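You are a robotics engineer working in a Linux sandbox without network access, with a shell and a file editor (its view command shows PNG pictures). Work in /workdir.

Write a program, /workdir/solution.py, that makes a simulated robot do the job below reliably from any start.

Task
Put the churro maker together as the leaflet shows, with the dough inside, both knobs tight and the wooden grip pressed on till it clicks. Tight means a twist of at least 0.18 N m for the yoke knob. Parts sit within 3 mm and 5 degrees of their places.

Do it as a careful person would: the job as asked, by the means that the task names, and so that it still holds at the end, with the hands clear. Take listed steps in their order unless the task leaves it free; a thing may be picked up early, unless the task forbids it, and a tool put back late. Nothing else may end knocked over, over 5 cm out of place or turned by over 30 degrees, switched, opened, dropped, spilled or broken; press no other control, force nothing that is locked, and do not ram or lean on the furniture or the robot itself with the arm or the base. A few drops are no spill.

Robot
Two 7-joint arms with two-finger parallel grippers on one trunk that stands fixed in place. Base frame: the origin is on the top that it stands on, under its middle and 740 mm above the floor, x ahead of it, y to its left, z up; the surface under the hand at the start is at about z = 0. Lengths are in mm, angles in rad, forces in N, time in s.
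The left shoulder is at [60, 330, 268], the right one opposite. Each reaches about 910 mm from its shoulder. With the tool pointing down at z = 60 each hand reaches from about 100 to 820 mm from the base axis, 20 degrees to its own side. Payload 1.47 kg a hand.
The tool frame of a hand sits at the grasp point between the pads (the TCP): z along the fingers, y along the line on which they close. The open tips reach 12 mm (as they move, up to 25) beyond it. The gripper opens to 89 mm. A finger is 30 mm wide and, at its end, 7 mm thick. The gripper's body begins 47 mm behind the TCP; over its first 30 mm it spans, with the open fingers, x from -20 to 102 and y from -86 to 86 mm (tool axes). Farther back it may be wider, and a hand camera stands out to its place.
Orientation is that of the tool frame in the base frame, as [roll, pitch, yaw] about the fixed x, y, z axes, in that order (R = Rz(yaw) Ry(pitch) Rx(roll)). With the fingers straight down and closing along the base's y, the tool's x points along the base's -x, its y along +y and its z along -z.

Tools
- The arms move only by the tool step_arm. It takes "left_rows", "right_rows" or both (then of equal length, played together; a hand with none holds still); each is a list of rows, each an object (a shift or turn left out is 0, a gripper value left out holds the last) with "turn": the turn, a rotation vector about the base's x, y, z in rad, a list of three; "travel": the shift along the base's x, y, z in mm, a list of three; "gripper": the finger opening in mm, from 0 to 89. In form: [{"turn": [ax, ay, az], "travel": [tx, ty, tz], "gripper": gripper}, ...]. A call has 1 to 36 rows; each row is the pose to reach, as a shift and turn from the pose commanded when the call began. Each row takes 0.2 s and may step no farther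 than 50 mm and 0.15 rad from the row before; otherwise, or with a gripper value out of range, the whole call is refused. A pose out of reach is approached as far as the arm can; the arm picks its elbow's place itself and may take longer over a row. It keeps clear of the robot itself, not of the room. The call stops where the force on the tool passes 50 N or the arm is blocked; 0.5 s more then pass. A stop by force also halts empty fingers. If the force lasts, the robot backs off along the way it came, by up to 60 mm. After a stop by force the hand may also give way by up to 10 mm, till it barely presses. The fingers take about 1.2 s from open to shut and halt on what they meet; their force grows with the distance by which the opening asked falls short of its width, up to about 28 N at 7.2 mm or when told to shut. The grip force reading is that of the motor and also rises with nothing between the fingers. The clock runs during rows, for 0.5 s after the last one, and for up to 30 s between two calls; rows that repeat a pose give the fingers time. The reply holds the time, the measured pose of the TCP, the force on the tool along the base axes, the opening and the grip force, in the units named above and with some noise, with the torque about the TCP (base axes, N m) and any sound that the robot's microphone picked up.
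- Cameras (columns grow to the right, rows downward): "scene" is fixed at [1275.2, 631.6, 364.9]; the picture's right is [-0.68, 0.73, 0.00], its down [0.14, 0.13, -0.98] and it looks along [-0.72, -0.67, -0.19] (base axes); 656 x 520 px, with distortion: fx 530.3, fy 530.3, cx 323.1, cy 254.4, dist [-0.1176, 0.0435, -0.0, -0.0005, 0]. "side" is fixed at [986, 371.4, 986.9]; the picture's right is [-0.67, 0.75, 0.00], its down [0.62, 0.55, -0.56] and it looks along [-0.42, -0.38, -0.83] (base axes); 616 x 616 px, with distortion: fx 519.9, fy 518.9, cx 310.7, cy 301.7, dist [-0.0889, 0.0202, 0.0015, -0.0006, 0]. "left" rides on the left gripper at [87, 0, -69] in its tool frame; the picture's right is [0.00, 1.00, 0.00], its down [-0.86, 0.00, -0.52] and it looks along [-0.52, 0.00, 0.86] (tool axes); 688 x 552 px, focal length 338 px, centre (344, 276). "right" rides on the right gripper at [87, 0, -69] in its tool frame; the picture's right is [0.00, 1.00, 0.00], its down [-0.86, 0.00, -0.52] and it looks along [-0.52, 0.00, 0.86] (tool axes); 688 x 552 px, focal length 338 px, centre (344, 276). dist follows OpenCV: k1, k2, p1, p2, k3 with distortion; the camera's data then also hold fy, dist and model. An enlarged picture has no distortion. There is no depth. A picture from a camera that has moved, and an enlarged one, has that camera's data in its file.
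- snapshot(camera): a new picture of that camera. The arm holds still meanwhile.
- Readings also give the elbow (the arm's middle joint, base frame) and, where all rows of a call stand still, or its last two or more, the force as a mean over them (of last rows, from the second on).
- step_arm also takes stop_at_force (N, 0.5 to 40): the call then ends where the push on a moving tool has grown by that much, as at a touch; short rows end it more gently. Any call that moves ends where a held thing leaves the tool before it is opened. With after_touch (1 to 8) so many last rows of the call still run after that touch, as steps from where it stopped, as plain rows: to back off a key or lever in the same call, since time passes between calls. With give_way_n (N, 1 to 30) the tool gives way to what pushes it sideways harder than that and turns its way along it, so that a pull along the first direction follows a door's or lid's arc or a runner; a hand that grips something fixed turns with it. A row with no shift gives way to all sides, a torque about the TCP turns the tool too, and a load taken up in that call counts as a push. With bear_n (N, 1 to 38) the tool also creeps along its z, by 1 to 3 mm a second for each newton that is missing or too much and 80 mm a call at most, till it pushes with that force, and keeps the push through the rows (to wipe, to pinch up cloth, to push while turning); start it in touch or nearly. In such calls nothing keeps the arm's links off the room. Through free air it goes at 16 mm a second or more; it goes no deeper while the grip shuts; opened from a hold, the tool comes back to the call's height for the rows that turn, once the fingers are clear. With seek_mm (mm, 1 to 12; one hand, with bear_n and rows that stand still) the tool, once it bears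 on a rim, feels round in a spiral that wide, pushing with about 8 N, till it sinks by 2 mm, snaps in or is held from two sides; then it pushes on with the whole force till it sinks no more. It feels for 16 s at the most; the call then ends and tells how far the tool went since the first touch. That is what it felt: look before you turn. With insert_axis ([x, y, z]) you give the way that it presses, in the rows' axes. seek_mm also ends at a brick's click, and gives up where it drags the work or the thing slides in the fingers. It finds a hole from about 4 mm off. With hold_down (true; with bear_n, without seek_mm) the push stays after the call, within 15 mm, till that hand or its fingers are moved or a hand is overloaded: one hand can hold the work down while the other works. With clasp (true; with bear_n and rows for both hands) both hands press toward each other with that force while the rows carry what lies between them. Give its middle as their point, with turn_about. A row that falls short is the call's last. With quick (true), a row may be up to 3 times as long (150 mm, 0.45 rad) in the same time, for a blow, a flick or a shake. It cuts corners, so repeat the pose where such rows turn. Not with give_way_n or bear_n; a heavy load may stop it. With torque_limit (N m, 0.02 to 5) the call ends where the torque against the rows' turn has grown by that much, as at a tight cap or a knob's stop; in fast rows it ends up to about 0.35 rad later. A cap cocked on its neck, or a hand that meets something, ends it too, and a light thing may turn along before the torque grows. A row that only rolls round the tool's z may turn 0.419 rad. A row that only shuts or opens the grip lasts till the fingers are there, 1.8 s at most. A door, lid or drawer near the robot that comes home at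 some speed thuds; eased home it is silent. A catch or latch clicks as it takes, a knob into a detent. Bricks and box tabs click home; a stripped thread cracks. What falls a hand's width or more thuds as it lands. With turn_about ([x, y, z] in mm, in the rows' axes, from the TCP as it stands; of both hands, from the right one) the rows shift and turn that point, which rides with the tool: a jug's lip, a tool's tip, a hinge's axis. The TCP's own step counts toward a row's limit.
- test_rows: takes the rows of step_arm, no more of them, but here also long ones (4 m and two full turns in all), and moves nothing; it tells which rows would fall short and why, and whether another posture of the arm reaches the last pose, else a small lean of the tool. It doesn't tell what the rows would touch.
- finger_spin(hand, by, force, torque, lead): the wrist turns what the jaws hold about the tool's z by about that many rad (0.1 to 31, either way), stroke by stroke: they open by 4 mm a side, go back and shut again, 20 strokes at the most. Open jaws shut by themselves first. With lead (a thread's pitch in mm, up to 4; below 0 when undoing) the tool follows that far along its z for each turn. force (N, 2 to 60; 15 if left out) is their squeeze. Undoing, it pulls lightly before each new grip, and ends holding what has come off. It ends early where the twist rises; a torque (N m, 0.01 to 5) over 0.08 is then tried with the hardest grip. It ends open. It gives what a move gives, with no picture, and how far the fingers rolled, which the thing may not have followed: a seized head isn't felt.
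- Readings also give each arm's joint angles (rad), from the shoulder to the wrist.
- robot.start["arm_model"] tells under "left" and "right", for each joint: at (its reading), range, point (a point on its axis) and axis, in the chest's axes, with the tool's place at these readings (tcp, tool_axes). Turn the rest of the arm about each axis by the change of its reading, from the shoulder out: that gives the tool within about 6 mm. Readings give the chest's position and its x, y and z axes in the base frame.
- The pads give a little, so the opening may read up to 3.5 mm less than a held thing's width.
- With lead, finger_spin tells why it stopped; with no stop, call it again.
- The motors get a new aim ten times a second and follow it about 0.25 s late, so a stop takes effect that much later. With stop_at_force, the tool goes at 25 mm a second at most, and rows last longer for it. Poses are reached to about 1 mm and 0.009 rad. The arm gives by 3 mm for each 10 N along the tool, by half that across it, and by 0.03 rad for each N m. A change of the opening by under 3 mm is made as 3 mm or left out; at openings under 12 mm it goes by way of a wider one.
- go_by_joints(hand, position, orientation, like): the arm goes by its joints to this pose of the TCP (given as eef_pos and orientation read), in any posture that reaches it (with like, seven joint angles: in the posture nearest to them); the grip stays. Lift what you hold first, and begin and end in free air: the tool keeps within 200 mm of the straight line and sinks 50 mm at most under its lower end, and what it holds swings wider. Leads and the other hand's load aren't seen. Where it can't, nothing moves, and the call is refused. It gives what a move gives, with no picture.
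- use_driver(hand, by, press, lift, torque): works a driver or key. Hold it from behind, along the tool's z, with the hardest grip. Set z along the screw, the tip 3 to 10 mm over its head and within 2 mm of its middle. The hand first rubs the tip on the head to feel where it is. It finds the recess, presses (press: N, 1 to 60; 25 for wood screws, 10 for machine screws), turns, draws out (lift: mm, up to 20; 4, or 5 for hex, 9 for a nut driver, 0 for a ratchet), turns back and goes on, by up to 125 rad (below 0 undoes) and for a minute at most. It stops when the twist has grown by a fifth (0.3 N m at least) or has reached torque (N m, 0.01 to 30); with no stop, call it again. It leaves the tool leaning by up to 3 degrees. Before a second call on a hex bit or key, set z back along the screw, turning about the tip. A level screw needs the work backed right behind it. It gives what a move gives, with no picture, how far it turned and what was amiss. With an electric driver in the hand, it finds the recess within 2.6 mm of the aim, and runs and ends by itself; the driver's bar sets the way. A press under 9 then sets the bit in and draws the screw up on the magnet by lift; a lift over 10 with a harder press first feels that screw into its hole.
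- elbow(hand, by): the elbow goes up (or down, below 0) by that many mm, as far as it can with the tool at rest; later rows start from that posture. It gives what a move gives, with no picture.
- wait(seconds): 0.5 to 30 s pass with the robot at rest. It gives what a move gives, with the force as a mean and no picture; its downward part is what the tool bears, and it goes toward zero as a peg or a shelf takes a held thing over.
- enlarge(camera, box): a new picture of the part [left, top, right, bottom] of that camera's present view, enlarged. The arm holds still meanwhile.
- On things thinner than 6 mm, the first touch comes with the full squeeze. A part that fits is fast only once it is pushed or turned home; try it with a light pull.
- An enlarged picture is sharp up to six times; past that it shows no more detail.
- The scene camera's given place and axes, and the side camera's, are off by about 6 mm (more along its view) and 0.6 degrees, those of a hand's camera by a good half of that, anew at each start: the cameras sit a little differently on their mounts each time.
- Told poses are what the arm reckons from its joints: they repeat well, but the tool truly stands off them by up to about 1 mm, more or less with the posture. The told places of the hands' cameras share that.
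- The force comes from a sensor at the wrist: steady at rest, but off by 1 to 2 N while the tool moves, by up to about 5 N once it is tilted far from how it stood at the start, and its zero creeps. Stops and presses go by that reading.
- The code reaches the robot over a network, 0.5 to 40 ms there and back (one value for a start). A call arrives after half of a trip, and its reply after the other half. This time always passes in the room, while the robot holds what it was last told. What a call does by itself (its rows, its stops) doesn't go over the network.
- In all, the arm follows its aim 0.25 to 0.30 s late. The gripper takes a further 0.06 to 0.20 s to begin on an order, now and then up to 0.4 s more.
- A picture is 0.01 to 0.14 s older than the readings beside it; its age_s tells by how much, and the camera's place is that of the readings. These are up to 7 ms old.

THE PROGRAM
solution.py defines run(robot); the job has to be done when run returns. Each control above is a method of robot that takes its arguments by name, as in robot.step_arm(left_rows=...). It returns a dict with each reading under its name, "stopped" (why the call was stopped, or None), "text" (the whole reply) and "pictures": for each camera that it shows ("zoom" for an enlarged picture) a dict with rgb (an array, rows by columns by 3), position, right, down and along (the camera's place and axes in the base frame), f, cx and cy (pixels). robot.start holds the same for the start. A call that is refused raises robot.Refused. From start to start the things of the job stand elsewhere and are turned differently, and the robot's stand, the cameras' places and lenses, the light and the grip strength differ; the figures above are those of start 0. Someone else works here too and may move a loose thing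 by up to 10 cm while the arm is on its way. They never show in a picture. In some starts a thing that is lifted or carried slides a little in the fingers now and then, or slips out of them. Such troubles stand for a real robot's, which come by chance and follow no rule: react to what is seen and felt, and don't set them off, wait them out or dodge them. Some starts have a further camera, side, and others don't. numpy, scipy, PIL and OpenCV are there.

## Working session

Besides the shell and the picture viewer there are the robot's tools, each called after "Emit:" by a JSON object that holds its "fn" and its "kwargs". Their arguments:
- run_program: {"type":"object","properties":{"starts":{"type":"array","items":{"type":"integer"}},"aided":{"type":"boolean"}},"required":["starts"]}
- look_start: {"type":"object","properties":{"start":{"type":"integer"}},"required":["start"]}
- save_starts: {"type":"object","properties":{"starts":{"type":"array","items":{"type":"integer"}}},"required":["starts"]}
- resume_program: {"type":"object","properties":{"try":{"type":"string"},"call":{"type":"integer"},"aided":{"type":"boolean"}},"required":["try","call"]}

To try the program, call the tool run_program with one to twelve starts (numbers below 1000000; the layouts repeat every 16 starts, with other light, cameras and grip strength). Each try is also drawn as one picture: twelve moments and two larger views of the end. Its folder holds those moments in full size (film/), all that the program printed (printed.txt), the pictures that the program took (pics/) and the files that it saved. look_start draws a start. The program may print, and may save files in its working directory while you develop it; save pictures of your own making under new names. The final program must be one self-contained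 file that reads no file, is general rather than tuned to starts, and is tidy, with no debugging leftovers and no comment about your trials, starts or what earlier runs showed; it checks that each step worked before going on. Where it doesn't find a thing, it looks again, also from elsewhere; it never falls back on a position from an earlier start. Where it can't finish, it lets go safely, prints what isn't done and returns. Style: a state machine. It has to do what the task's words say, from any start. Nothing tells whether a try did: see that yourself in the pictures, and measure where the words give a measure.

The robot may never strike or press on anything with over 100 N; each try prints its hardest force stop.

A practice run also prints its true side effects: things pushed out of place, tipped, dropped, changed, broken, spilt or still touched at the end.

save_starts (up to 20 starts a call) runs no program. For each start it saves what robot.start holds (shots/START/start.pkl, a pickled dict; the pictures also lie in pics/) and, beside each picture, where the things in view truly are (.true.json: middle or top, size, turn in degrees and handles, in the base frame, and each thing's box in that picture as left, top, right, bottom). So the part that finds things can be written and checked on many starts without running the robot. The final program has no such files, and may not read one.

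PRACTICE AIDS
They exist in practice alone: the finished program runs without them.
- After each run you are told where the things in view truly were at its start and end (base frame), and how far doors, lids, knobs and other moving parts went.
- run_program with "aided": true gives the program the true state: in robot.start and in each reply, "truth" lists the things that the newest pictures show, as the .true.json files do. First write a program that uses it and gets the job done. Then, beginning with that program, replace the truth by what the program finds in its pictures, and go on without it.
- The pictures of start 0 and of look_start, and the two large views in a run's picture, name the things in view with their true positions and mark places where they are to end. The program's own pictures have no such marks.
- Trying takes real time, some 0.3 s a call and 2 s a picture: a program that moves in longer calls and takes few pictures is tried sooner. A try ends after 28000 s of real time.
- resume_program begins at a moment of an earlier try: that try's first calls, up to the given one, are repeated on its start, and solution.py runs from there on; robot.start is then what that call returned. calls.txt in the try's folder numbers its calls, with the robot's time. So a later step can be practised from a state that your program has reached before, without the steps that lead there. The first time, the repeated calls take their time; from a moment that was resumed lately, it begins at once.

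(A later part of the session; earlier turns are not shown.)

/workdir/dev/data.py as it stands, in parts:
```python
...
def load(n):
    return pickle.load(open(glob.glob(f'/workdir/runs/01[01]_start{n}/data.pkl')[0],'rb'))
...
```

View /workdir/m.png

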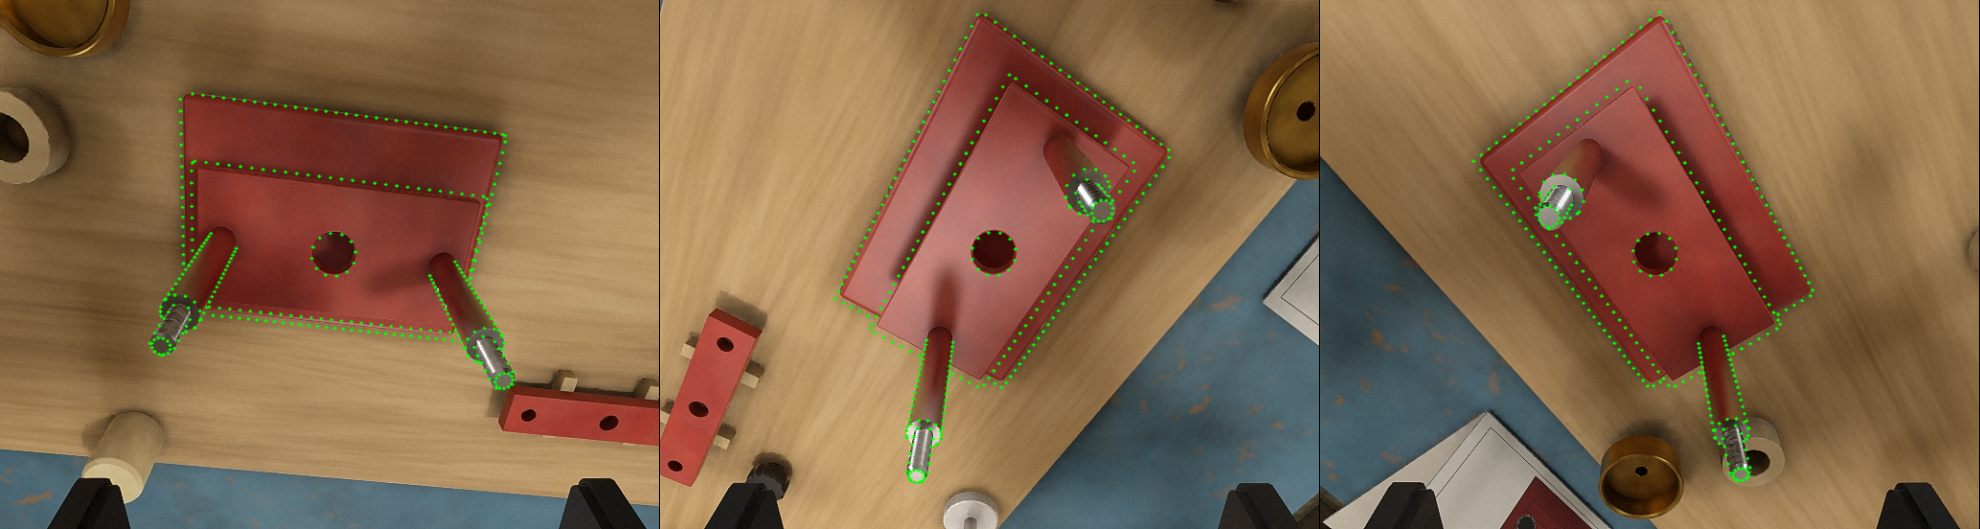

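```bash
cd /workdir; ls -la dev runs; cat dev/p1_geom.py dev/p2_shapes.py
```

```text
dev:
total 64
drwxr-xr-x 2 agent agent 4096 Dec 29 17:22 .
drwxr-xr-x 7 agent agent 4096 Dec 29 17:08 ..
-rw-r--r-- 1 agent agent 2901 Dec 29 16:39 base0.py
-rw-r--r-- 1 agent agent 3302 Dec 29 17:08 collect.py
-rw-r--r-- 1 agent agent  741 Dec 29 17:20 data.py
-rw-r--r-- 1 agent agent  593 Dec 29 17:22 lib.py
-rw-r--r-- 1 agent agent  562 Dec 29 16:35 mont.py
-rw-r--r-- 1 agent agent 2430 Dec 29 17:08 p1_geom.py
-rw-r--r-- 1 agent agent 5060 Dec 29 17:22 p2_shapes.py
-rw-r--r-- 1 agent agent 9518 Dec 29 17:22 p3_vision.py
-rw-r--r-- 1 agent agent 1889 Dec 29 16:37 rect.py
-rw-r--r-- 1 agent agent  334 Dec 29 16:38 t.py
-rw-r--r-- 1 agent agent  733 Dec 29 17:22 t_cal.py

runs:
total 104
drwxr-xr-x 26 agent agent 4096 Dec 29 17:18 .
drwxr-xr-x  7 agent agent 4096 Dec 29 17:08 ..
drwxr-xr-x  4 agent agent 4096 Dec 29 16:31 002_start0
drwxr-xr-x  4 agent agent 4096 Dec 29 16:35 003_start0
drwxr-xr-x  4 agent agent 4096 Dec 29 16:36 004_start0
drwxr-xr-x  4 agent agent 4096 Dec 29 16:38 005_start0
drwxr-xr-x  4 agent agent 4096 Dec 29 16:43 006_start12
drwxr-xr-x  4 agent agent 4096 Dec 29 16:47 007_start12
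drwxr-xr-x  4 agent agent 4096 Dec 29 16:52 008_start28
drwxr-xr-x  4 agent agent 4096 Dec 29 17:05 009_start28
drwxr-xr-x  4 agent agent 4096 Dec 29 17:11 010_start0
drwxr-xr-x  4 agent agent 4096 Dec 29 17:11 010_start1
drwxr-xr-x  4 agent agent 4096 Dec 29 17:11 010_start4
drwxr-xr-x  4 agent agent 4096 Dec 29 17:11 010_start5
drwxr-xr-x  4 agent agent 4096 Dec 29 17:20 011_start18
drwxr-xr-x  4 agent agent 4096 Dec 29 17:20 011_start19
drwxr-xr-x  4 agent agent 4096 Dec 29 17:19 011_start22
drwxr-xr-x  4 agent agent 4096 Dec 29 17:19 011_start23
drwxr-xr-x  4 agent agent 4096 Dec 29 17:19 011_start24
drwxr-xr-x  4 agent agent 4096 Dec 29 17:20 011_start25
drwxr-xr-x  4 agent agent 4096 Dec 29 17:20 011_start26
drwxr-xr-x  4 agent agent 4096 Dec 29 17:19 011_start27
drwxr-xr-x  4 agent agent 4096 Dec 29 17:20 011_start44
drwxr-xr-x  4 agent agent 4096 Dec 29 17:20 011_start45
drwxr-xr-x  4 agent agent 4096 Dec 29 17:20 011_start46
drwxr-xr-x  4 agent agent 4096 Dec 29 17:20 011_start47
"""Puts the churro maker together: nozzle, barrel, dough, plunger, yoke, two knobs, grip.

Lengths are in mm, angles in rad, forces in N. Poses are 4x4 matrices in the robot's base frame.
A part's own frame has its origin in the middle of its foot and z along its axis.
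"""
from dataclasses import dataclass
from functools import lru_cache
from itertools import product

import cv2
import numpy as np
from scipy.spatial.transform import Rotation

UP = np.array([0.0, 0.0, 1.0])


# ---------------------------------------------------------------- geometry

def unit(v):
    return v / np.maximum(np.linalg.norm(v, axis=-1, keepdims=True), 1e-9)


def wrap(angle):
    return (angle + np.pi) % (2 * np.pi) - np.pi


def turn(vector):
    return cv2.Rodrigues(np.asarray(vector, float))[0]


def turn_between(a, b):
    """The rotation vector that takes the axes b to the axes a."""
    return Rotation.from_matrix(a[:3, :3] @ b[:3, :3].T).as_rotvec()


def pose(place=(0, 0, 0), axes=np.eye(3)):
    result = np.eye(4)
    result[:3, :3], result[:3, 3] = axes, place
    return result


def inverse(p):
    return pose(-p[:3, :3].T @ p[:3, 3], p[:3, :3].T)


def shifted(p, by):
    return pose(p[:3, 3] + by, p[:3, :3])


def apply(p, points):
    return np.asarray(points, float) @ p[:3, :3].T + p[:3, 3]


def lean_to(direction):
    """The level rotation vector that takes UP to the direction."""
    axis = np.cross(UP, direction)
    size = np.linalg.norm(axis)
    return (axis / size if size > 1e-9 else np.array([1.0, 0, 0])) * np.arctan2(size, direction[2])


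def tilt_of(p):
    return np.arccos(np.clip(p[2, 2], -1, 1))


def heading(vector):
    return np.arctan2(vector[1], vector[0])


def tool_axes(yaw, lean=(0, 0, 0)):
    """Fingers down with the camera's side toward yaw, then leant by a level rotation vector."""
    return turn(lean) @ turn(UP * yaw) @ np.diag([1.0, -1.0, -1.0])


def yaw_and_lean(tool):
    lean = lean_to(-tool[:3, 2])
    return heading(turn(-lean) @ tool[:3, 0]), lean


def circle(radius, height, count, x=0.0):
    angle = np.arange(count) * 2 * np.pi / count
    return np.column_stack([x + radius * np.cos(angle), radius * np.sin(angle), np.full(count, float(height))])


def between(a, b, step):
    """Points strictly between a and b, about a step apart."""
    count = max(1, int(np.linalg.norm(b - a) / step))
    return a + (b - a) * ((np.arange(count) + 0.5) / count)[:, None]


# ---------------------------------------------------------------- shapes

@dataclass(eq=False)
class Block:
    """A convex solid: its corners for drawing, and the round-cornered box about it for distances."""
    colour: str
    corners: np.ndarray
    middle: np.ndarray
    half: np.ndarray
    rounding: float

    def distance(self, points):
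        q = np.abs(points - self.middle) - self.half
        x, y, z = q[..., 0], q[..., 1], q[..., 2]
        side = np.hypot(np.maximum(x, 0), np.maximum(y, 0)) + np.minimum(np.maximum(x, y), 0) - self.rounding
        return np.hypot(np.maximum(side, 0), np.maximum(z, 0)) + np.minimum(np.maximum(side, z), 0)


@dataclass(eq=False)
class Rim:
    """A closed edge on a face that looks up (1) or down (-1); one in a bore shows only through its mouth."""
    loop: np.ndarray
    facing: int = 1
    mouth: np.ndarray = None


@dataclass(eq=False)
class Shape:
    blocks: list
    rims: list = ()

    def __post_init__(self):
        self.corners = np.vstack([block.corners for block in self.blocks])
        low, high = self.corners.min(0), self.corners.max(0)
        self.middle, self.height = (low + high) / 2, high[2]
        self.radius = np.linalg.norm(self.corners - self.middle, axis=1).max()

    def distance(self, points):
        return np.min([block.distance(points) for block in self.blocks], axis=0)


def lathe(colour, *profile, x=0.0):
    """A turned solid from (radius, height) pairs."""
    radii, heights = np.array(profile, float).T
    corners = np.vstack([circle(r, h, 48 if r > 8 else 20, x) for r, h in profile])
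    middle = np.array([x, 0, (heights.min() + heights.max()) / 2])
    return Block(colour, corners, middle, np.array([0, 0, np.ptp(heights) / 2]), radii.max())


def box(colour, xs, ys, zs):
    corners = np.array(list(product(xs, ys, zs)), float)
    return Block(colour, corners, corners.mean(0), np.ptp(corners, axis=0) / 2, 0.0)


def round_rim(radius, height, facing=1, x=0.0, mouth=None):
    return Rim(circle(radius, height, 48, x), facing, None if mouth is None else circle(*mouth, 48, x))


def square_rim(x, y, height, facing=1):
    return Rim(np.array([[x, y, height], [-x, y, height], [-x, -y, height], [x, -y, height]], float), facing)


STUDS = (55.0, -55.0)
STUD_TOP = 171.0
THREAD_PITCH = 1.25

FRAME = Shape(
    [box("red", (-85, 85), (-60, 60), (1, 10.5)), box("red", (-70, 70), (-35, 35), (48, 55.7))]
    + [lathe("steel", (7, 12), (7, 145), x=x) for x in STUDS]
    + [lathe("steel", (3.8, 145), (3.8, 169.8), (2.9, STUD_TOP), x=x) for x in STUDS],
    [round_rim(11, 56)] + [round_rim(r, h, x=x) for x in STUDS for r, h in ((7, 145), (2.9, STUD_TOP))])
BOARD = Shape([box("wood", (-400, 400), (-165, 165), (0, 12))], [square_rim(400, 165, 12)])
RING = Shape([lathe("wood", (23, 0), (23, 26))], [round_rim(23, 26), round_rim(11.5, 26)])
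NOZZLE = Shape(
    [lathe("brass", (28.3, 22), (29, 22.7), (29, 43), (28, 44)), lathe("brass", (6.5, 0), (10, 12), (10, 22))],
    [round_rim(25.5, 43), round_rim(4.5, 26.5, mouth=(25.5, 43))])
BARREL = Shape(
    [lathe("steel", (25, 0.5), (25, 84.5))],
    [round_rim(25, 84.5), round_rim(22.2, 84.5), round_rim(22.2, 0, mouth=(22.2, 84.5)),
     round_rim(25, 0.5, -1), round_rim(22.2, 0.5, -1)])
DOUGH = Shape([lathe("cream", (16.5, 0), (19.5, 3), (19.5, 55), (16.5, 58))],
              [round_rim(16.5, 58), round_rim(16.5, 0, -1)])
PLUNGER = Shape(
    [lathe("white", (20, 0), (21.5, 1.5), (21.5, 11), (20.5, 12)), lathe("steel", (5, 12), (5, 88), (3.5, 90))],
    [round_rim(3.5, 90)])
YOKE = Shape(
    [box("red", (-70, 70), (-15, 15), (0.3, 11.7))],
    [round_rim(r, 12, x=x) for r, x in ((5, STUDS[0]), (6.2, 0), (5, STUDS[1]))])
KNOB = Shape([lathe("black", (13, 7), (14.1, 8), (14.1, 19.5), (12.7, 21)), lathe("brass", (8.5, 0), (9, 0.5), (9, 7))])
GRIP = Shape([lathe("brown", (13, 14), (21, 17), (23, 20), (23, 26), (21, 29), (11, 33)),
              lathe("brown", (13, 0), (13, 14))])


def finger_reach(opening):
    """How far the finger tips stand beyond the TCP."""
    return float(np.interp(opening, (0, 30, 45, 58, 75, 89), (25, 24.7, 23.6, 21.8, 17.6, 12)))


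@lru_cache(maxsize=None)
def gripper_shape(opening):
    """The fingers with their links, then body, back box, camera and wrist, in the tool frame."""
    tip, inner = finger_reach(opening), opening / 2
    blocks = []
    for side in (-1, 1):
        spans = ((15, 0, 7, 12, 0), (15, 0, 15, 40, 11), (15, -3, 19, 52, 38), (15, -10, 30, 66, 48),
                 (8, 15, 38, 70, 52), (8, 28, 47, 88, 60))
        blocks += [box("black", (-x, x), (side * (inner + y0), side * (inner + y1)), (tip - z0, tip - z1))
                   for x, y0, y1, z0, z1 in spans]
    blocks += [box("white", (-29, 29), (-54, 54), (-80, -47)), box("white", (-39, 39), (-54, 54), (-155, -80)),
               box("black", (-61, -35), (-18, 18), (-124, -83)), box("black", (68, 103), (-15, 15), (-102, -62)),
               box("black", (39, 72), (-7, 7), (-138, -92)), lathe("white", (56, -290), (56, -155))]
    return Shape(blocks)
```

```bash
cd /workdir; cat dev/p3_vision.py dev/lib.py dev/data.py dev/t_cal.py dev/collect.py
```

```text
# ---------------------------------------------------------------- seeing edges

class Lens:
    """What has been learnt of a hand's camera: how it sits off its told place, and its colour cast."""

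    def __init__(self):
        self.offset = np.eye(4)
        self.wood = None


class View:
    """A hand camera's picture, with the place of the camera and of the fingers in it."""

    def __init__(self, picture, lens, tool, opening):
        self.rgb, self.lens, self.tool = picture["rgb"], lens, tool
        self.focal, self.centre = picture["f"], np.array([picture["cx"], picture["cy"]]) - 0.5
        axes = np.column_stack([picture["right"], picture["down"], picture["along"]])
        self.told = pose(picture["position"], Rotation.from_matrix(axes).as_matrix())
        self.size = np.array(self.rgb.shape[1::-1])
        self.fingers = Shape(gripper_shape(round(opening)).blocks[:12]), tool
        smooth = cv2.GaussianBlur(self.rgb.astype(np.float32), (0, 0), 0.8 if self.focal < 700 else 1.3)
        self.log = np.log(smooth + 12)
        self.shade = self.log @ EDGE_CHANNELS.T

    @property
    def camera(self):
        return self.told @ self.lens.offset

    def project(self, points, camera=None):
        camera = self.camera if camera is None else camera
        local = (points - camera[:3, 3]) @ camera[:3, :3]
        return self.centre + self.focal * local[..., :2] / np.maximum(local[..., 2:], 5.0)

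    def scale(self, points):
        """Pixels per mm at these points."""
        return self.focal / np.maximum((points - self.told[:3, 3]) @ self.told[:3, 2], 5.0)

    def on_level(self, pixels, height):
        """Where the sight lines through the pixels meet a level plane."""
        flat = (np.asarray(pixels, float) - self.centre) / self.focal
        rays = np.concatenate([flat, np.ones_like(flat[..., :1])], -1) @ self.camera[:3, :3].T
        eye = self.camera[:3, 3]
        return eye + rays * (height - eye[2]) / np.minimum(rays[..., 2:], -0.05)

    def shows(self, pixels, margin=3):
        lowest = min(self.size[1] - margin, self.centre[1] + 0.73 * self.focal)
        return np.all((pixels >= margin) & (pixels <= [self.size[0] - margin, lowest]), axis=-1)


# Brightness counts less than hue, since shadows have edges too.
EDGE_CHANNELS = np.array([[1 / 3, 1 / 3, 1 / 3], [2.5, -2.5, 0], [1.0, 1.0, -2.0]], np.float32)
CLEAR_EDGE = 0.09


def sample(image, pixels):
    grid = pixels.reshape(len(pixels), -1, 2).astype(np.float32)
    values = cv2.remap(image, grid[..., 0], grid[..., 1], cv2.INTER_LINEAR, borderMode=cv2.BORDER_REPLICATE)
    return values.reshape(pixels.shape[:-1] + image.shape[2:])


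def hull_of(pixels):
    return cv2.convexHull(pixels.astype(np.float32), returnPoints=False)[:, 0]


def inside(polygon, pixels, margin=0.0):
    """Which pixels lie within a convex polygon, by at least the margin."""
    sides = np.roll(polygon, -1, 0) - polygon
    normals = unit(sides[:, ::-1] * [1, -1])
    normals *= np.sign(np.sum(normals * (polygon - polygon.mean(0))))
    return (pixels @ normals.T - np.sum(normals * polygon, 1)).max(1) < -margin


def covered(view, points, pixels, shape, at, skip=None):
    """Which of the points the shape hides from the camera."""
    local = apply(inverse(at), points)
    nearer = local + 0.5 * unit(apply(inverse(at), view.camera[:3, 3]) - local)
    hidden = np.zeros(len(points), bool)
    for block in shape.blocks:
        if block is not skip:
            gap = block.distance(local)
            behind = (block.distance(nearer) < gap) | (gap < -0.2)
            if behind.any():
                corners = view.project(apply(at, block.corners))
                hidden |= behind & inside(corners[hull_of(corners)], pixels, -1.5)
    return hidden


def outline(view, shape, at, spacing, others=()):
    """Points on the edges that the view should show of a shape, and the edges' normals in the picture."""
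    eye = apply(inverse(at), view.camera[:3, 3])
    loops = [(block, block.corners[hull_of(view.project(apply(at, block.corners)))], None) for block in shape.blocks]
    for rim in shape.rims:
        if unit(eye - rim.loop.mean(0))[2] * rim.facing > 0.15:
            owner = min(shape.blocks, key=lambda block: block.distance(rim.loop[0]))
            loops.append((owner, rim.loop, rim.mouth))
    found_points, found_normals = [], []
    for owner, loop, mouth in loops:
        ends = apply(at, np.vstack([loop, loop[:1]]))
        sides = np.diff(ends, axis=0)
        run = np.concatenate([[0], np.cumsum(np.linalg.norm(sides, axis=1))])
        count = max(12, int(run[-1] / spacing))
        marks = (np.arange(count) + 0.5) * run[-1] / count
        side = np.searchsorted(run, marks) - 1
        tangents = unit(sides[side])
        points = ends[side] + tangents * (marks - run[side])[:, None]
        pixels = view.project(points)
        along = view.project(points + 0.1 * tangents) - pixels
        seen = np.linalg.norm(along, axis=1) > 0.025 * view.scale(points)
        if mouth is not None:
            seen &= inside(view.project(apply(at, mouth)), pixels, 2)
        if len(shape.blocks) > 1:
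            seen &= ~covered(view, points, pixels, shape, at, owner)
        found_points.append(points[seen])
        found_normals.append(unit(along[seen])[:, ::-1] * [1, -1])
    points, normals = np.vstack(found_points), np.vstack(found_normals)
    pixels = view.project(points)
    seen = view.shows(pixels)
    for other, other_at in others:
        if seen.any():
            seen[seen] = ~covered(view, points[seen], pixels[seen], other, other_at)
    return points[seen], normals[seen]


def find_edges(view, pixels, normals, reach):
    """How far along each normal the best edge within reach lies, in pixels, and how clear it is (0 to 1)."""
    step = max(0.5, reach / 14)
    span = max(2, int(round((1.0 if view.focal < 700 else 1.8) / step)))
    count = int(np.ceil(reach / step)) + 1
    marks = np.arange(-count - span, count + span + 1) * step
    lines = pixels[:, None] + marks[:, None] * normals[:, None]
    across = normals[:, None, ::-1] * [1, -1] * max(1.0, step)
    profile = sum(sample(view.shade, lines + k * across) for k in (-1.5, 0, 1.5)) / 3
    jump = np.linalg.norm(profile[:, 2 * span:] - profile[:, :-2 * span], axis=2)
    before, here, after = jump[:, :-2], jump[:, 1:-1], jump[:, 2:]
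    marks = marks[span + 1:-span - 1]
    clear = np.where((here >= before) & (here > after), here ** 2 / (here ** 2 + CLEAR_EDGE ** 2), 0)
    best = np.argmax(clear * np.sqrt(here) * np.exp(-1.5 * (marks / reach) ** 2), axis=1)
    rows = np.arange(len(pixels))
    a, b, c = before[rows, best], here[rows, best], after[rows, best]
    fine = np.clip((a - c) / np.minimum(2 * (a - 2 * b + c), -1e-6), -0.5, 0.5)
    return marks[best] + fine * step, clear[rows, best]


def nudged(at, change, about):
    """The pose shifted by change[:3] and turned by change[3:] about a point."""
    axes = turn(change[3:])
    return pose(about + change[:3] + axes @ (at[:3, 3] - about), axes @ at[:3, :3])


FREE = np.array([30, 30, 30, 0.5, 0.5, 0.5])
LEVEL = np.array([30, 30, 1e-3, 1e-5, 1e-5, 0.5])


def fit(shape, at, views, freedom=LEVEL, reaches=(4, 2.5, 1.5, 0.8, 0.5), others=(), calibrate=False):
    """Moves a shape till its edges lie on those in the views; gives its pose and the share of edges found.

    Freedom is how far each shift and turn may be off. With calibrate, the camera's offset is found too.
    """
    lens = views[0].lens
    freedom = np.concatenate([freedom, [5, 5, 5, 0.01, 0.01, 0.01] if calibrate else []])
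    spacing = shape.radius / 16
    moved, share = np.zeros(len(freedom)), 0.0
    for reach in reaches:
        about = apply(at, shape.middle)
        slopes, misses, clears, sharps, widths = [], [], [], [], []
        for view in views:
            points, normals = outline(view, shape, at, spacing, [view.fingers, *others])
            if len(points) < 8:
                continue
            scale = view.scale(points)
            window = max(reach * np.median(scale), 1.6)
            offsets, clear = find_edges(view, view.project(points), normals, window)
            local = apply(inverse(view.camera), points)
            push = np.column_stack([normals, -np.sum(normals * local[:, :2], 1) / local[:, 2]])
            way = push @ view.camera[:3, :3].T
            slope = [way, np.cross(points - about, way)] + ([-push, -np.cross(local, push)] if calibrate else [])
            slopes.append(np.hstack(slope))
            misses.append(offsets / scale)
            clears.append(clear)
            sharps.append(np.minimum(scale / 3, 1))
            widths.append(window / scale)
        if not slopes:
            return at, 0.0
        slope, miss, clear, sharp, width = map(np.concatenate, (slopes, misses, clears, sharps, widths))
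        change, stiffness = np.zeros(len(freedom)), np.diag(freedom ** -2.0)
        for _ in range(5):
            trust = clear * sharp / (1 + ((miss - slope @ change) / (0.3 * width)) ** 2) ** 2 / (0.6 * width) ** 2
            change = np.linalg.solve(slope.T @ (trust[:, None] * slope) + stiffness,
                                     slope.T @ (trust * miss) - stiffness @ moved)
        moved += change
        at = nudged(at, change[:6], about)
        if calibrate:
            lens.offset = lens.offset @ pose(change[6:9], turn(change[9:]))
        share = np.average(clear * (np.abs(miss - slope @ change) < 0.6 * width), weights=sharp)
    return at, share
import os,glob
for f in sorted(glob.glob('/workdir/dev/p[1-9]_*.py')):
    exec(compile(open(f).read(),f,'exec'))
from data import load,ALL,sheet
def draw(view,items,others=(),im=None):
    im=view.rgb.copy() if im is None else im
    for shape,at in items:
        P,N=outline(view,shape,at,shape.radius/25,[view.fingers,*others])
        for u in view.project(P): cv2.circle(im,(int(u[0]*16),int(u[1]*16)),18,(0,255,0),-1,cv2.LINE_AA,4)
    return im
def views_of(d,lenses):
    return [(s['tag'],s['hand'],View(s['pic'],lenses[s['hand']],s['tool'],s['width'] or 89),s) for s in d['shots']]
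import pickle,glob,cv2,numpy as np
def load(n):
    return pickle.load(open(glob.glob(f'/workdir/runs/01[01]_start{n}/data.pkl')[0],'rb'))
ALL=[0,1,4,5,18,19,22,23,24,25,26,27,44,45,46,47]
def sheet(ims,cols,w,out='/workdir/m.png',labels=None):
    L=[]
    for i,im in enumerate(ims):
        h=int(w*0.803); s=min(w/im.shape[1],h/im.shape[0]); im=cv2.resize(np.ascontiguousarray(im[:,:,::-1]),None,fx=s,fy=s,interpolation=cv2.INTER_AREA)
        c=np.zeros((h,w,3),np.uint8); c[:im.shape[0],:im.shape[1]]=im[:h,:w]
        if labels: cv2.putText(c,str(labels[i]),(3,13),0,0.45,(0,255,255),1)
        L.append(c)
    while len(L)%cols: L.append(L[0]*0)
    cv2.imwrite(out,np.vstack([np.hstack(L[i:i+cols]) for i in range(0,len(L),cols)]))
from lib import *
import time
ims=[]
np.set_printoptions(precision=2,suppress=True,linewidth=150)
for n in ALL:
    d=load(n); L={'left':Lens(),'right':Lens()}; V=views_of(d,L)
    F=np.array([t['centre'] for t in d['truth'] if 'frame' in t['name']][0])
    for h in L:
        vs=[v for t,hh,v,s in V if hh==h and t.startswith('cal')]
        t0=time.time()
        at,q=fit(FRAME,pose([F[0]+2,F[1]-2,12]),vs,LEVEL,(9,9,6,4,2.5,1.5,1,0.7),calibrate=True)
        print(n,h,'err',at[:2,3]-F[:2],'yaw %.2f'%np.degrees(heading(at[:,0])),'q %.2f'%q,'off',L[h].offset[:3,3],np.degrees(turn_between(L[h].offset,np.eye(4))),'%.1fs'%(time.time()-t0))
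        if n==0 and h=='right': ims+=[draw(v,[(FRAME,at)]) for v in vs]
sheet(ims,3,660)
import pickle,time
def run(robot):
    last=[robot.start]; out=[]
    def cur(h): return pose(last[0][h+'_eef_pos'],Rotation.from_euler('xyz',last[0][h+'_orientation']).as_matrix())
    SH={'left':np.array([60,330,268.]),'right':np.array([60,-330,268.])}
    def go(h,T):
        A=cur(h); y0,l0=yaw_and_lean(A); y1,l1=yaw_and_lean(T)
        r0,r1=heading(A[:3,3]-SH[h]),heading(T[:3,3]-SH[h])
        y0=r0+wrap(y0-r0); y1=r1+wrap(y1-r1)
        n=int(max(np.linalg.norm(T[:3,3]-A[:3,3])/45,np.hypot(y1-y0,np.linalg.norm(l1-l0))/0.12))+1
        P=[pose(A[:3,3]+(T[:3,3]-A[:3,3])*s,tool_axes(y0+(y1-y0)*s,l0+(l1-l0)*s)) for s in np.arange(1,n+1)/n]
        for i in range(0,n,20):
            last[0]=robot.step_arm(**{h+'_rows':[dict(travel=list(p[:3,3]-A[:3,3]),turn=list(turn_between(p,A))) for p in P[i:i+20]]})
            A=P[min(n,i+20)-1]
        e=np.linalg.norm(cur(h)[:3,3]-T[:3,3])
        if e>4 or last[0]['stopped']: print('short',h,T[:3,3],e,last[0]['stopped'])
    def keep(tag,h,r,key):
        out.append(dict(tag=tag,hand=h,pic=r['pictures'][key],truth=r.get('truth'),tool=cur(h),width=r[h+'_width'] if h+'_width' in r else None)); return r['pictures'][key]
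    def snap(tag,h): return keep(tag,h,robot.snapshot(camera=h),h)
    def zoom(tag,h,P,rad):
        T=cur(h); C=T@pose([87,0,-69],np.array([[0,1,0],[-.855,0,-.5187],[-.5187,0,.855]]).T)
        d=apply(inverse(C),P); u,v,w=344+337.6*d[0]/d[2],276+337.6*d[1]/d[2],337.6*rad/d[2]
        keep(tag,h,robot.enlarge(camera=h,box=[int(max(0,u-w*1.25)),int(max(0,v-w)),int(min(688,u+w*1.25)),int(min(552,v+w))]),'zoom')
    truth=robot.start['truth']
    F=np.array([t['centre'] for t in truth if 'frame' in t['name']][0])
    park=lambda h: pose([230,np.sign(SH[h][1])*400,330],tool_axes(0))
    go('left',pose([300,330,330],tool_axes(np.radians(-120))))
    h='right'
    go(h,pose([330,-40,330],tool_axes(0,[0,-0.1,0]))); snap('survey0',h)
    go(h,pose([540,-40,330],tool_axes(0,[0,-0.15,0]))); snap('survey1',h)
    go(h,pose([690,-40,310],tool_axes(0,[0,-0.5,0]))); snap('survey2',h)
    for h in ('right','left'):
        for k,a in enumerate((-2.0,0,2.0)):
            go(h,pose([F[0],F[1],270],tool_axes(heading(F-SH[h])+a))); zoom('cal%d'%k,h,[F[0],F[1],85],125)
        for t in sorted(truth,key=lambda t:-t['centre'][0]):
            P=np.array(t['centre'])
            if t['size'][0]>150 or (P[1]>20)!=(h=='left'): continue
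            rad=heading(P-SH[h]); far=np.hypot(*(P-SH[h])[:2])
            for k,(a,z) in enumerate(((-0.6,240),(0.5,215 if abs(P[0]-F[0])<170 or far>640 else 150))):
                lean=np.clip((far-600)/350,0,.7); out_=np.array([np.cos(rad),np.sin(rad),0])
                R=tool_axes(rad+a*(1-lean)-(0.5*np.sign(rad) if P[0]<200 else 0),np.cross(out_,UP)*lean)
                p=P-R[:,2]*(z-P[2])/R[2,2]*-1*(1 if lean<.01 else .8); p[2]=z
                c=cur(h)
                if k==0 and c[2,3]<230: go(h,shifted(c,[0,0,240-c[2,3]]))
                go(h,pose(p,R))
                if k==0: snap('look '+t['name'],h)
                zoom('close%d '%k+t['name'],h,P,max(t['size'])*.6+15)
        c=cur(h); go(h,shifted(c,[0,0,270-c[2,3]]))
        if h=='right': go(h,pose([300,-330,330],tool_axes(np.radians(0))))
    pickle.dump(dict(shots=out,truth=truth),open('data.pkl','wb'))
```

```bash
cd /workdir/dev; nproc; free -g; python t_cal.py; python -c "
from lib import *
d=load(0)
for t in d['truth']: print(t)
print([s['tag']+':'+s['hand'] for s in d['shots']])
print({k:(v if k!='rgb' else v.shape) for k,v in d['shots'][4]['pic'].items()})
"
```

```text
2
               total        used        free      shared  buff/cache   available
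Mem:               3           0           3           0           0           3
Swap:              0           0           0
0 left err [-0.08  0.18] yaw 0.06 q 0.47 off [-0.43  0.8  -0.28] [ 0.7  -0.22 -0.15] 0.2s
0 right err [0.86 0.66] yaw -0.15 q 0.49 off [-2.45  4.23  1.34] [0.88 0.07 0.12] 0.2s
1 left err [-0.28 -0.09] yaw -0.10 q 0.41 off [-1.39  0.75 -1.99] [0.68 0.1  0.07] 0.2s
1 right err [-0.25  0.24] yaw 0.15 q 0.43 off [1.76 0.93 2.81] [0.88 0.29 0.16] 0.2s
4 left err [0.44 0.83] yaw 0.12 q 0.46 off [-1.6   1.27 -2.48] [ 0.33 -0.06  0.02] 0.2s
4 right err [0.66 1.17] yaw -0.03 q 0.41 off [ 0.91  1.82 -1.46] [0.57 0.21 0.1 ] 0.2s
5 left err [ 0.14 -0.21] yaw 0.01 q 0.40 off [1.41 5.12 2.49] [0.75 0.14 0.05] 0.2s
5 right err [ 0.8  -1.08] yaw -0.21 q 0.21 off [-1.05 -1.81 -0.53] [ 0.37 -0.66 -0.37] 0.2s
18 left err [1.76 1.2 ] yaw 0.07 q 0.38 off [-3.04 -1.35  1.53] [-0.1  -0.02  0.05] 0.2s
18 right err [-0.53  0.67] yaw 0.24 q 0.45 off [-0.51  1.03  1.29] [ 0.22 -0.08 -0.03] 0.2s
19 left err [-0.11  0.38] yaw 0.10 q 0.46 off [ 3.45  3.47 -5.94] [ 0.64 -0.03 -0.09] 0.2s
19 right err [ 0.93 -0.55] yaw -0.20 q 0.43 off [-1.13  3.15  4.62] [ 0.82 -0.04 -0.02] 0.2s
22 left err [0.38 0.51] yaw -0.05 q 0.34 off [-2.17  1.13 -2.05] [0.63 0.11 0.1 ] 0.2s
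22 right err [-0.79  0.51] yaw 0.04 q 0.44 off [ 2.01 -0.06  5.66] [ 0.72 -0.13 -0.14] 0.2s
23 left err [0.85 0.19] yaw 0.14 q 0.45 off [2.83 1.74 5.96] [ 0.51 -0.22 -0.14] 0.2s
23 right err [ 0.65 -0.83] yaw -0.61 q 0.39 off [ 1.82 -0.85  2.1 ] [ 0.98 -0.03  0.  ] 0.2s
24 left err [0.22 0.29] yaw 0.37 q 0.45 off [-0.03 -0.99  4.28] [0.33 0.12 0.05] 0.2s
24 right err [-0.67  0.11] yaw 0.11 q 0.33 off [-2.74 -1.08  3.6 ] [ 0.03 -0.11  0.02] 0.2s
25 left err [1.94 0.28] yaw -0.09 q 0.43 off [-0.41  1.6   0.97] [-0.36 -0.02  0.  ] 0.2s
25 right err [0.02 1.07] yaw -0.17 q 0.45 off [-0.19  1.65  5.61] [ 0.68 -0.07 -0.01] 0.2s
26 left err [-0.17  0.7 ] yaw 0.06 q 0.38 off [-0.06 -0.93  6.09] [0.5  0.06 0.05] 0.2s
26 right err [-0.18  1.4 ] yaw -0.12 q 0.39 off [1.5  1.5  2.31] [0.42 0.18 0.1 ] 0.2s
27 left err [0.23 0.31] yaw 0.05 q 0.44 off [0.38 1.3  6.21] [0.75 0.13 0.09] 0.2s
27 right err [-0.09  0.33] yaw 0.18 q 0.44 off [-2.06  5.21  0.92] [0.54 0.09 0.11] 0.2s
44 left err [0.06 0.36] yaw 0.33 q 0.48 off [-0.45  1.19 -2.33] [0.65 0.22 0.14] 0.2s
44 right err [ 0.63 -0.27] yaw 0.25 q 0.41 off [1.95 5.49 4.83] [ 0.77 -0.02 -0.1 ] 0.2s
45 left err [ 1.45 -0.13] yaw 0.85 q 0.42 off [ 1.23  3.71 -0.43] [ 0.26 -0.09 -0.09] 0.2s
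45 right err [-0.87  0.2 ] yaw 0.10 q 0.44 off [-3.52  0.89  1.3 ] [ 0.6  -0.17 -0.1 ] 0.2s
46 left err [-0.47  0.2 ] yaw 0.13 q 0.43 off [-2.16  4.3   2.77] [ 0.55 -0.12 -0.03] 0.2s
46 right err [-0.26  0.1 ] yaw 0.21 q 0.41 off [0.75 2.93 9.  ] [0.9 0.4 0.2] 0.2s
47 left err [-0.09  0.67] yaw -0.13 q 0.43 off [ 1.78  4.33 -2.08] [ 0.72  0.02 -0.05] 0.2s
47 right err [0.32 0.38] yaw -0.35 q 0.37 off [-3.02  1.15  0.2 ] [0.62 0.11 0.1 ] 0.2s
{'name': 'star nozzle', 'centre': [643.0, -154.0, 34.0], 'size': [58.0, 58.0, 44.0], 'yaw': 99.0, 'tilt': 0, 'foot_top_z': [12.0, 56.0]}
{'name': 'dough barrel', 'centre': [864.0, -12.0, 55.0], 'size': [50.0, 50.0, 85.0], 'yaw': 70.0, 'tilt': 0, 'foot_top_z': [12.0, 97.0]}
{'name': 'roll of dough', 'centre': [634.0, 111.0, 41.0], 'size': [39.0, 39.0, 58.0], 'yaw': 166.0, 'tilt': 0, 'foot_top_z': [12.0, 70.0]}
{'name': 'plunger', 'centre': [307.0, -160.0, 57.0], 'size': [43.0, 43.0, 90.0], 'yaw': 77.0, 'tilt': 0, 'foot_top_z': [12.0, 102.0]}
{'name': 'yoke bar', 'centre': [310.0, 50.0, 30.0], 'size': [140.0, 30.0, 12.0], 'yaw': -180.0, 'tilt': 0, 'foot_top_z': [24.0, 36.0]}
{'name': 'yoke knob', 'centre': [161.0, -135.0, 23.0], 'size': [29.0, 29.0, 21.0], 'yaw': -35.0, 'tilt': 0, 'foot_top_z': [12.0, 33.0]}
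{'name': 'yoke knob', 'centre': [263.0, -11.0, 23.0], 'size': [29.0, 29.0, 21.0], 'yaw': -102.0, 'tilt': 0, 'foot_top_z': [12.0, 33.0]}
{'name': 'plunger grip', 'centre': [132.0, 9.0, 29.0], 'size': [46.0, 46.0, 33.0], 'yaw': 175.0, 'tilt': 0, 'foot_top_z': [12.0, 45.0]}
{'name': 'churro maker frame', 'centre': [510.0, -55.0, 98.0], 'size': [170.0, 120.0, 171.0], 'yaw': -180.0, 'tilt': 0, 'foot_top_z': [12.0, 183.0]}
{'name': 'churro work board', 'centre': [510.0, -25.0, 19.0], 'size': [800.0, 330.0, 38.0], 'yaw': -180.0, 'tilt': 0, 'foot_top_z': [0.0, 38.0]}
{'name': 'leaflet', 'centre': [771.0, -320.0, 133.0], 'size': [420.0, 193.0, 265.0], 'yaw': -178.0, 'tilt': 0, 'foot_top_z': [0.0, 265.0]}
['survey0:right', 'survey1:right', 'survey2:right', 'cal0:right', 'cal1:right', 'cal2:right', 'look dough barrel:right', 'close0 dough barrel:right', 'close1 dough barrel:right', 'look star nozzle:right', 'close0 star nozzle:right', 'close1 star nozzle:right', 'look plunger:right', 'close0 plunger:right', 'close1 plunger:right', 'look yoke knob:right', 'close0 yoke knob:right', 'close1 yoke knob:right', 'look yoke knob:right', 'close0 yoke knob:right', 'close1 yoke knob:right', 'look plunger grip:right', 'close0 plunger grip:right', 'close1 plunger grip:right', 'cal0:left', 'cal1:left', 'cal2:left', 'look roll of dough:left', 'close0 roll of dough:left', 'close1 roll of dough:left', 'look yoke bar:left', 'close0 yoke bar:left', 'close1 yoke bar:left']
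{'position': array([584.3,  -9. , 338.8]), 'right': array([ 0.522, -0.853,  0.001]), 'down': array([-0.7299, -0.4461,  0.5179]), 'along': array([-0.4413, -0.271 , -0.8554]), 'f': 577.8, 'cx': 344.0, 'cy': 404.4, 'age_s': 0.026, 'rgb': (552, 688, 3)}
```

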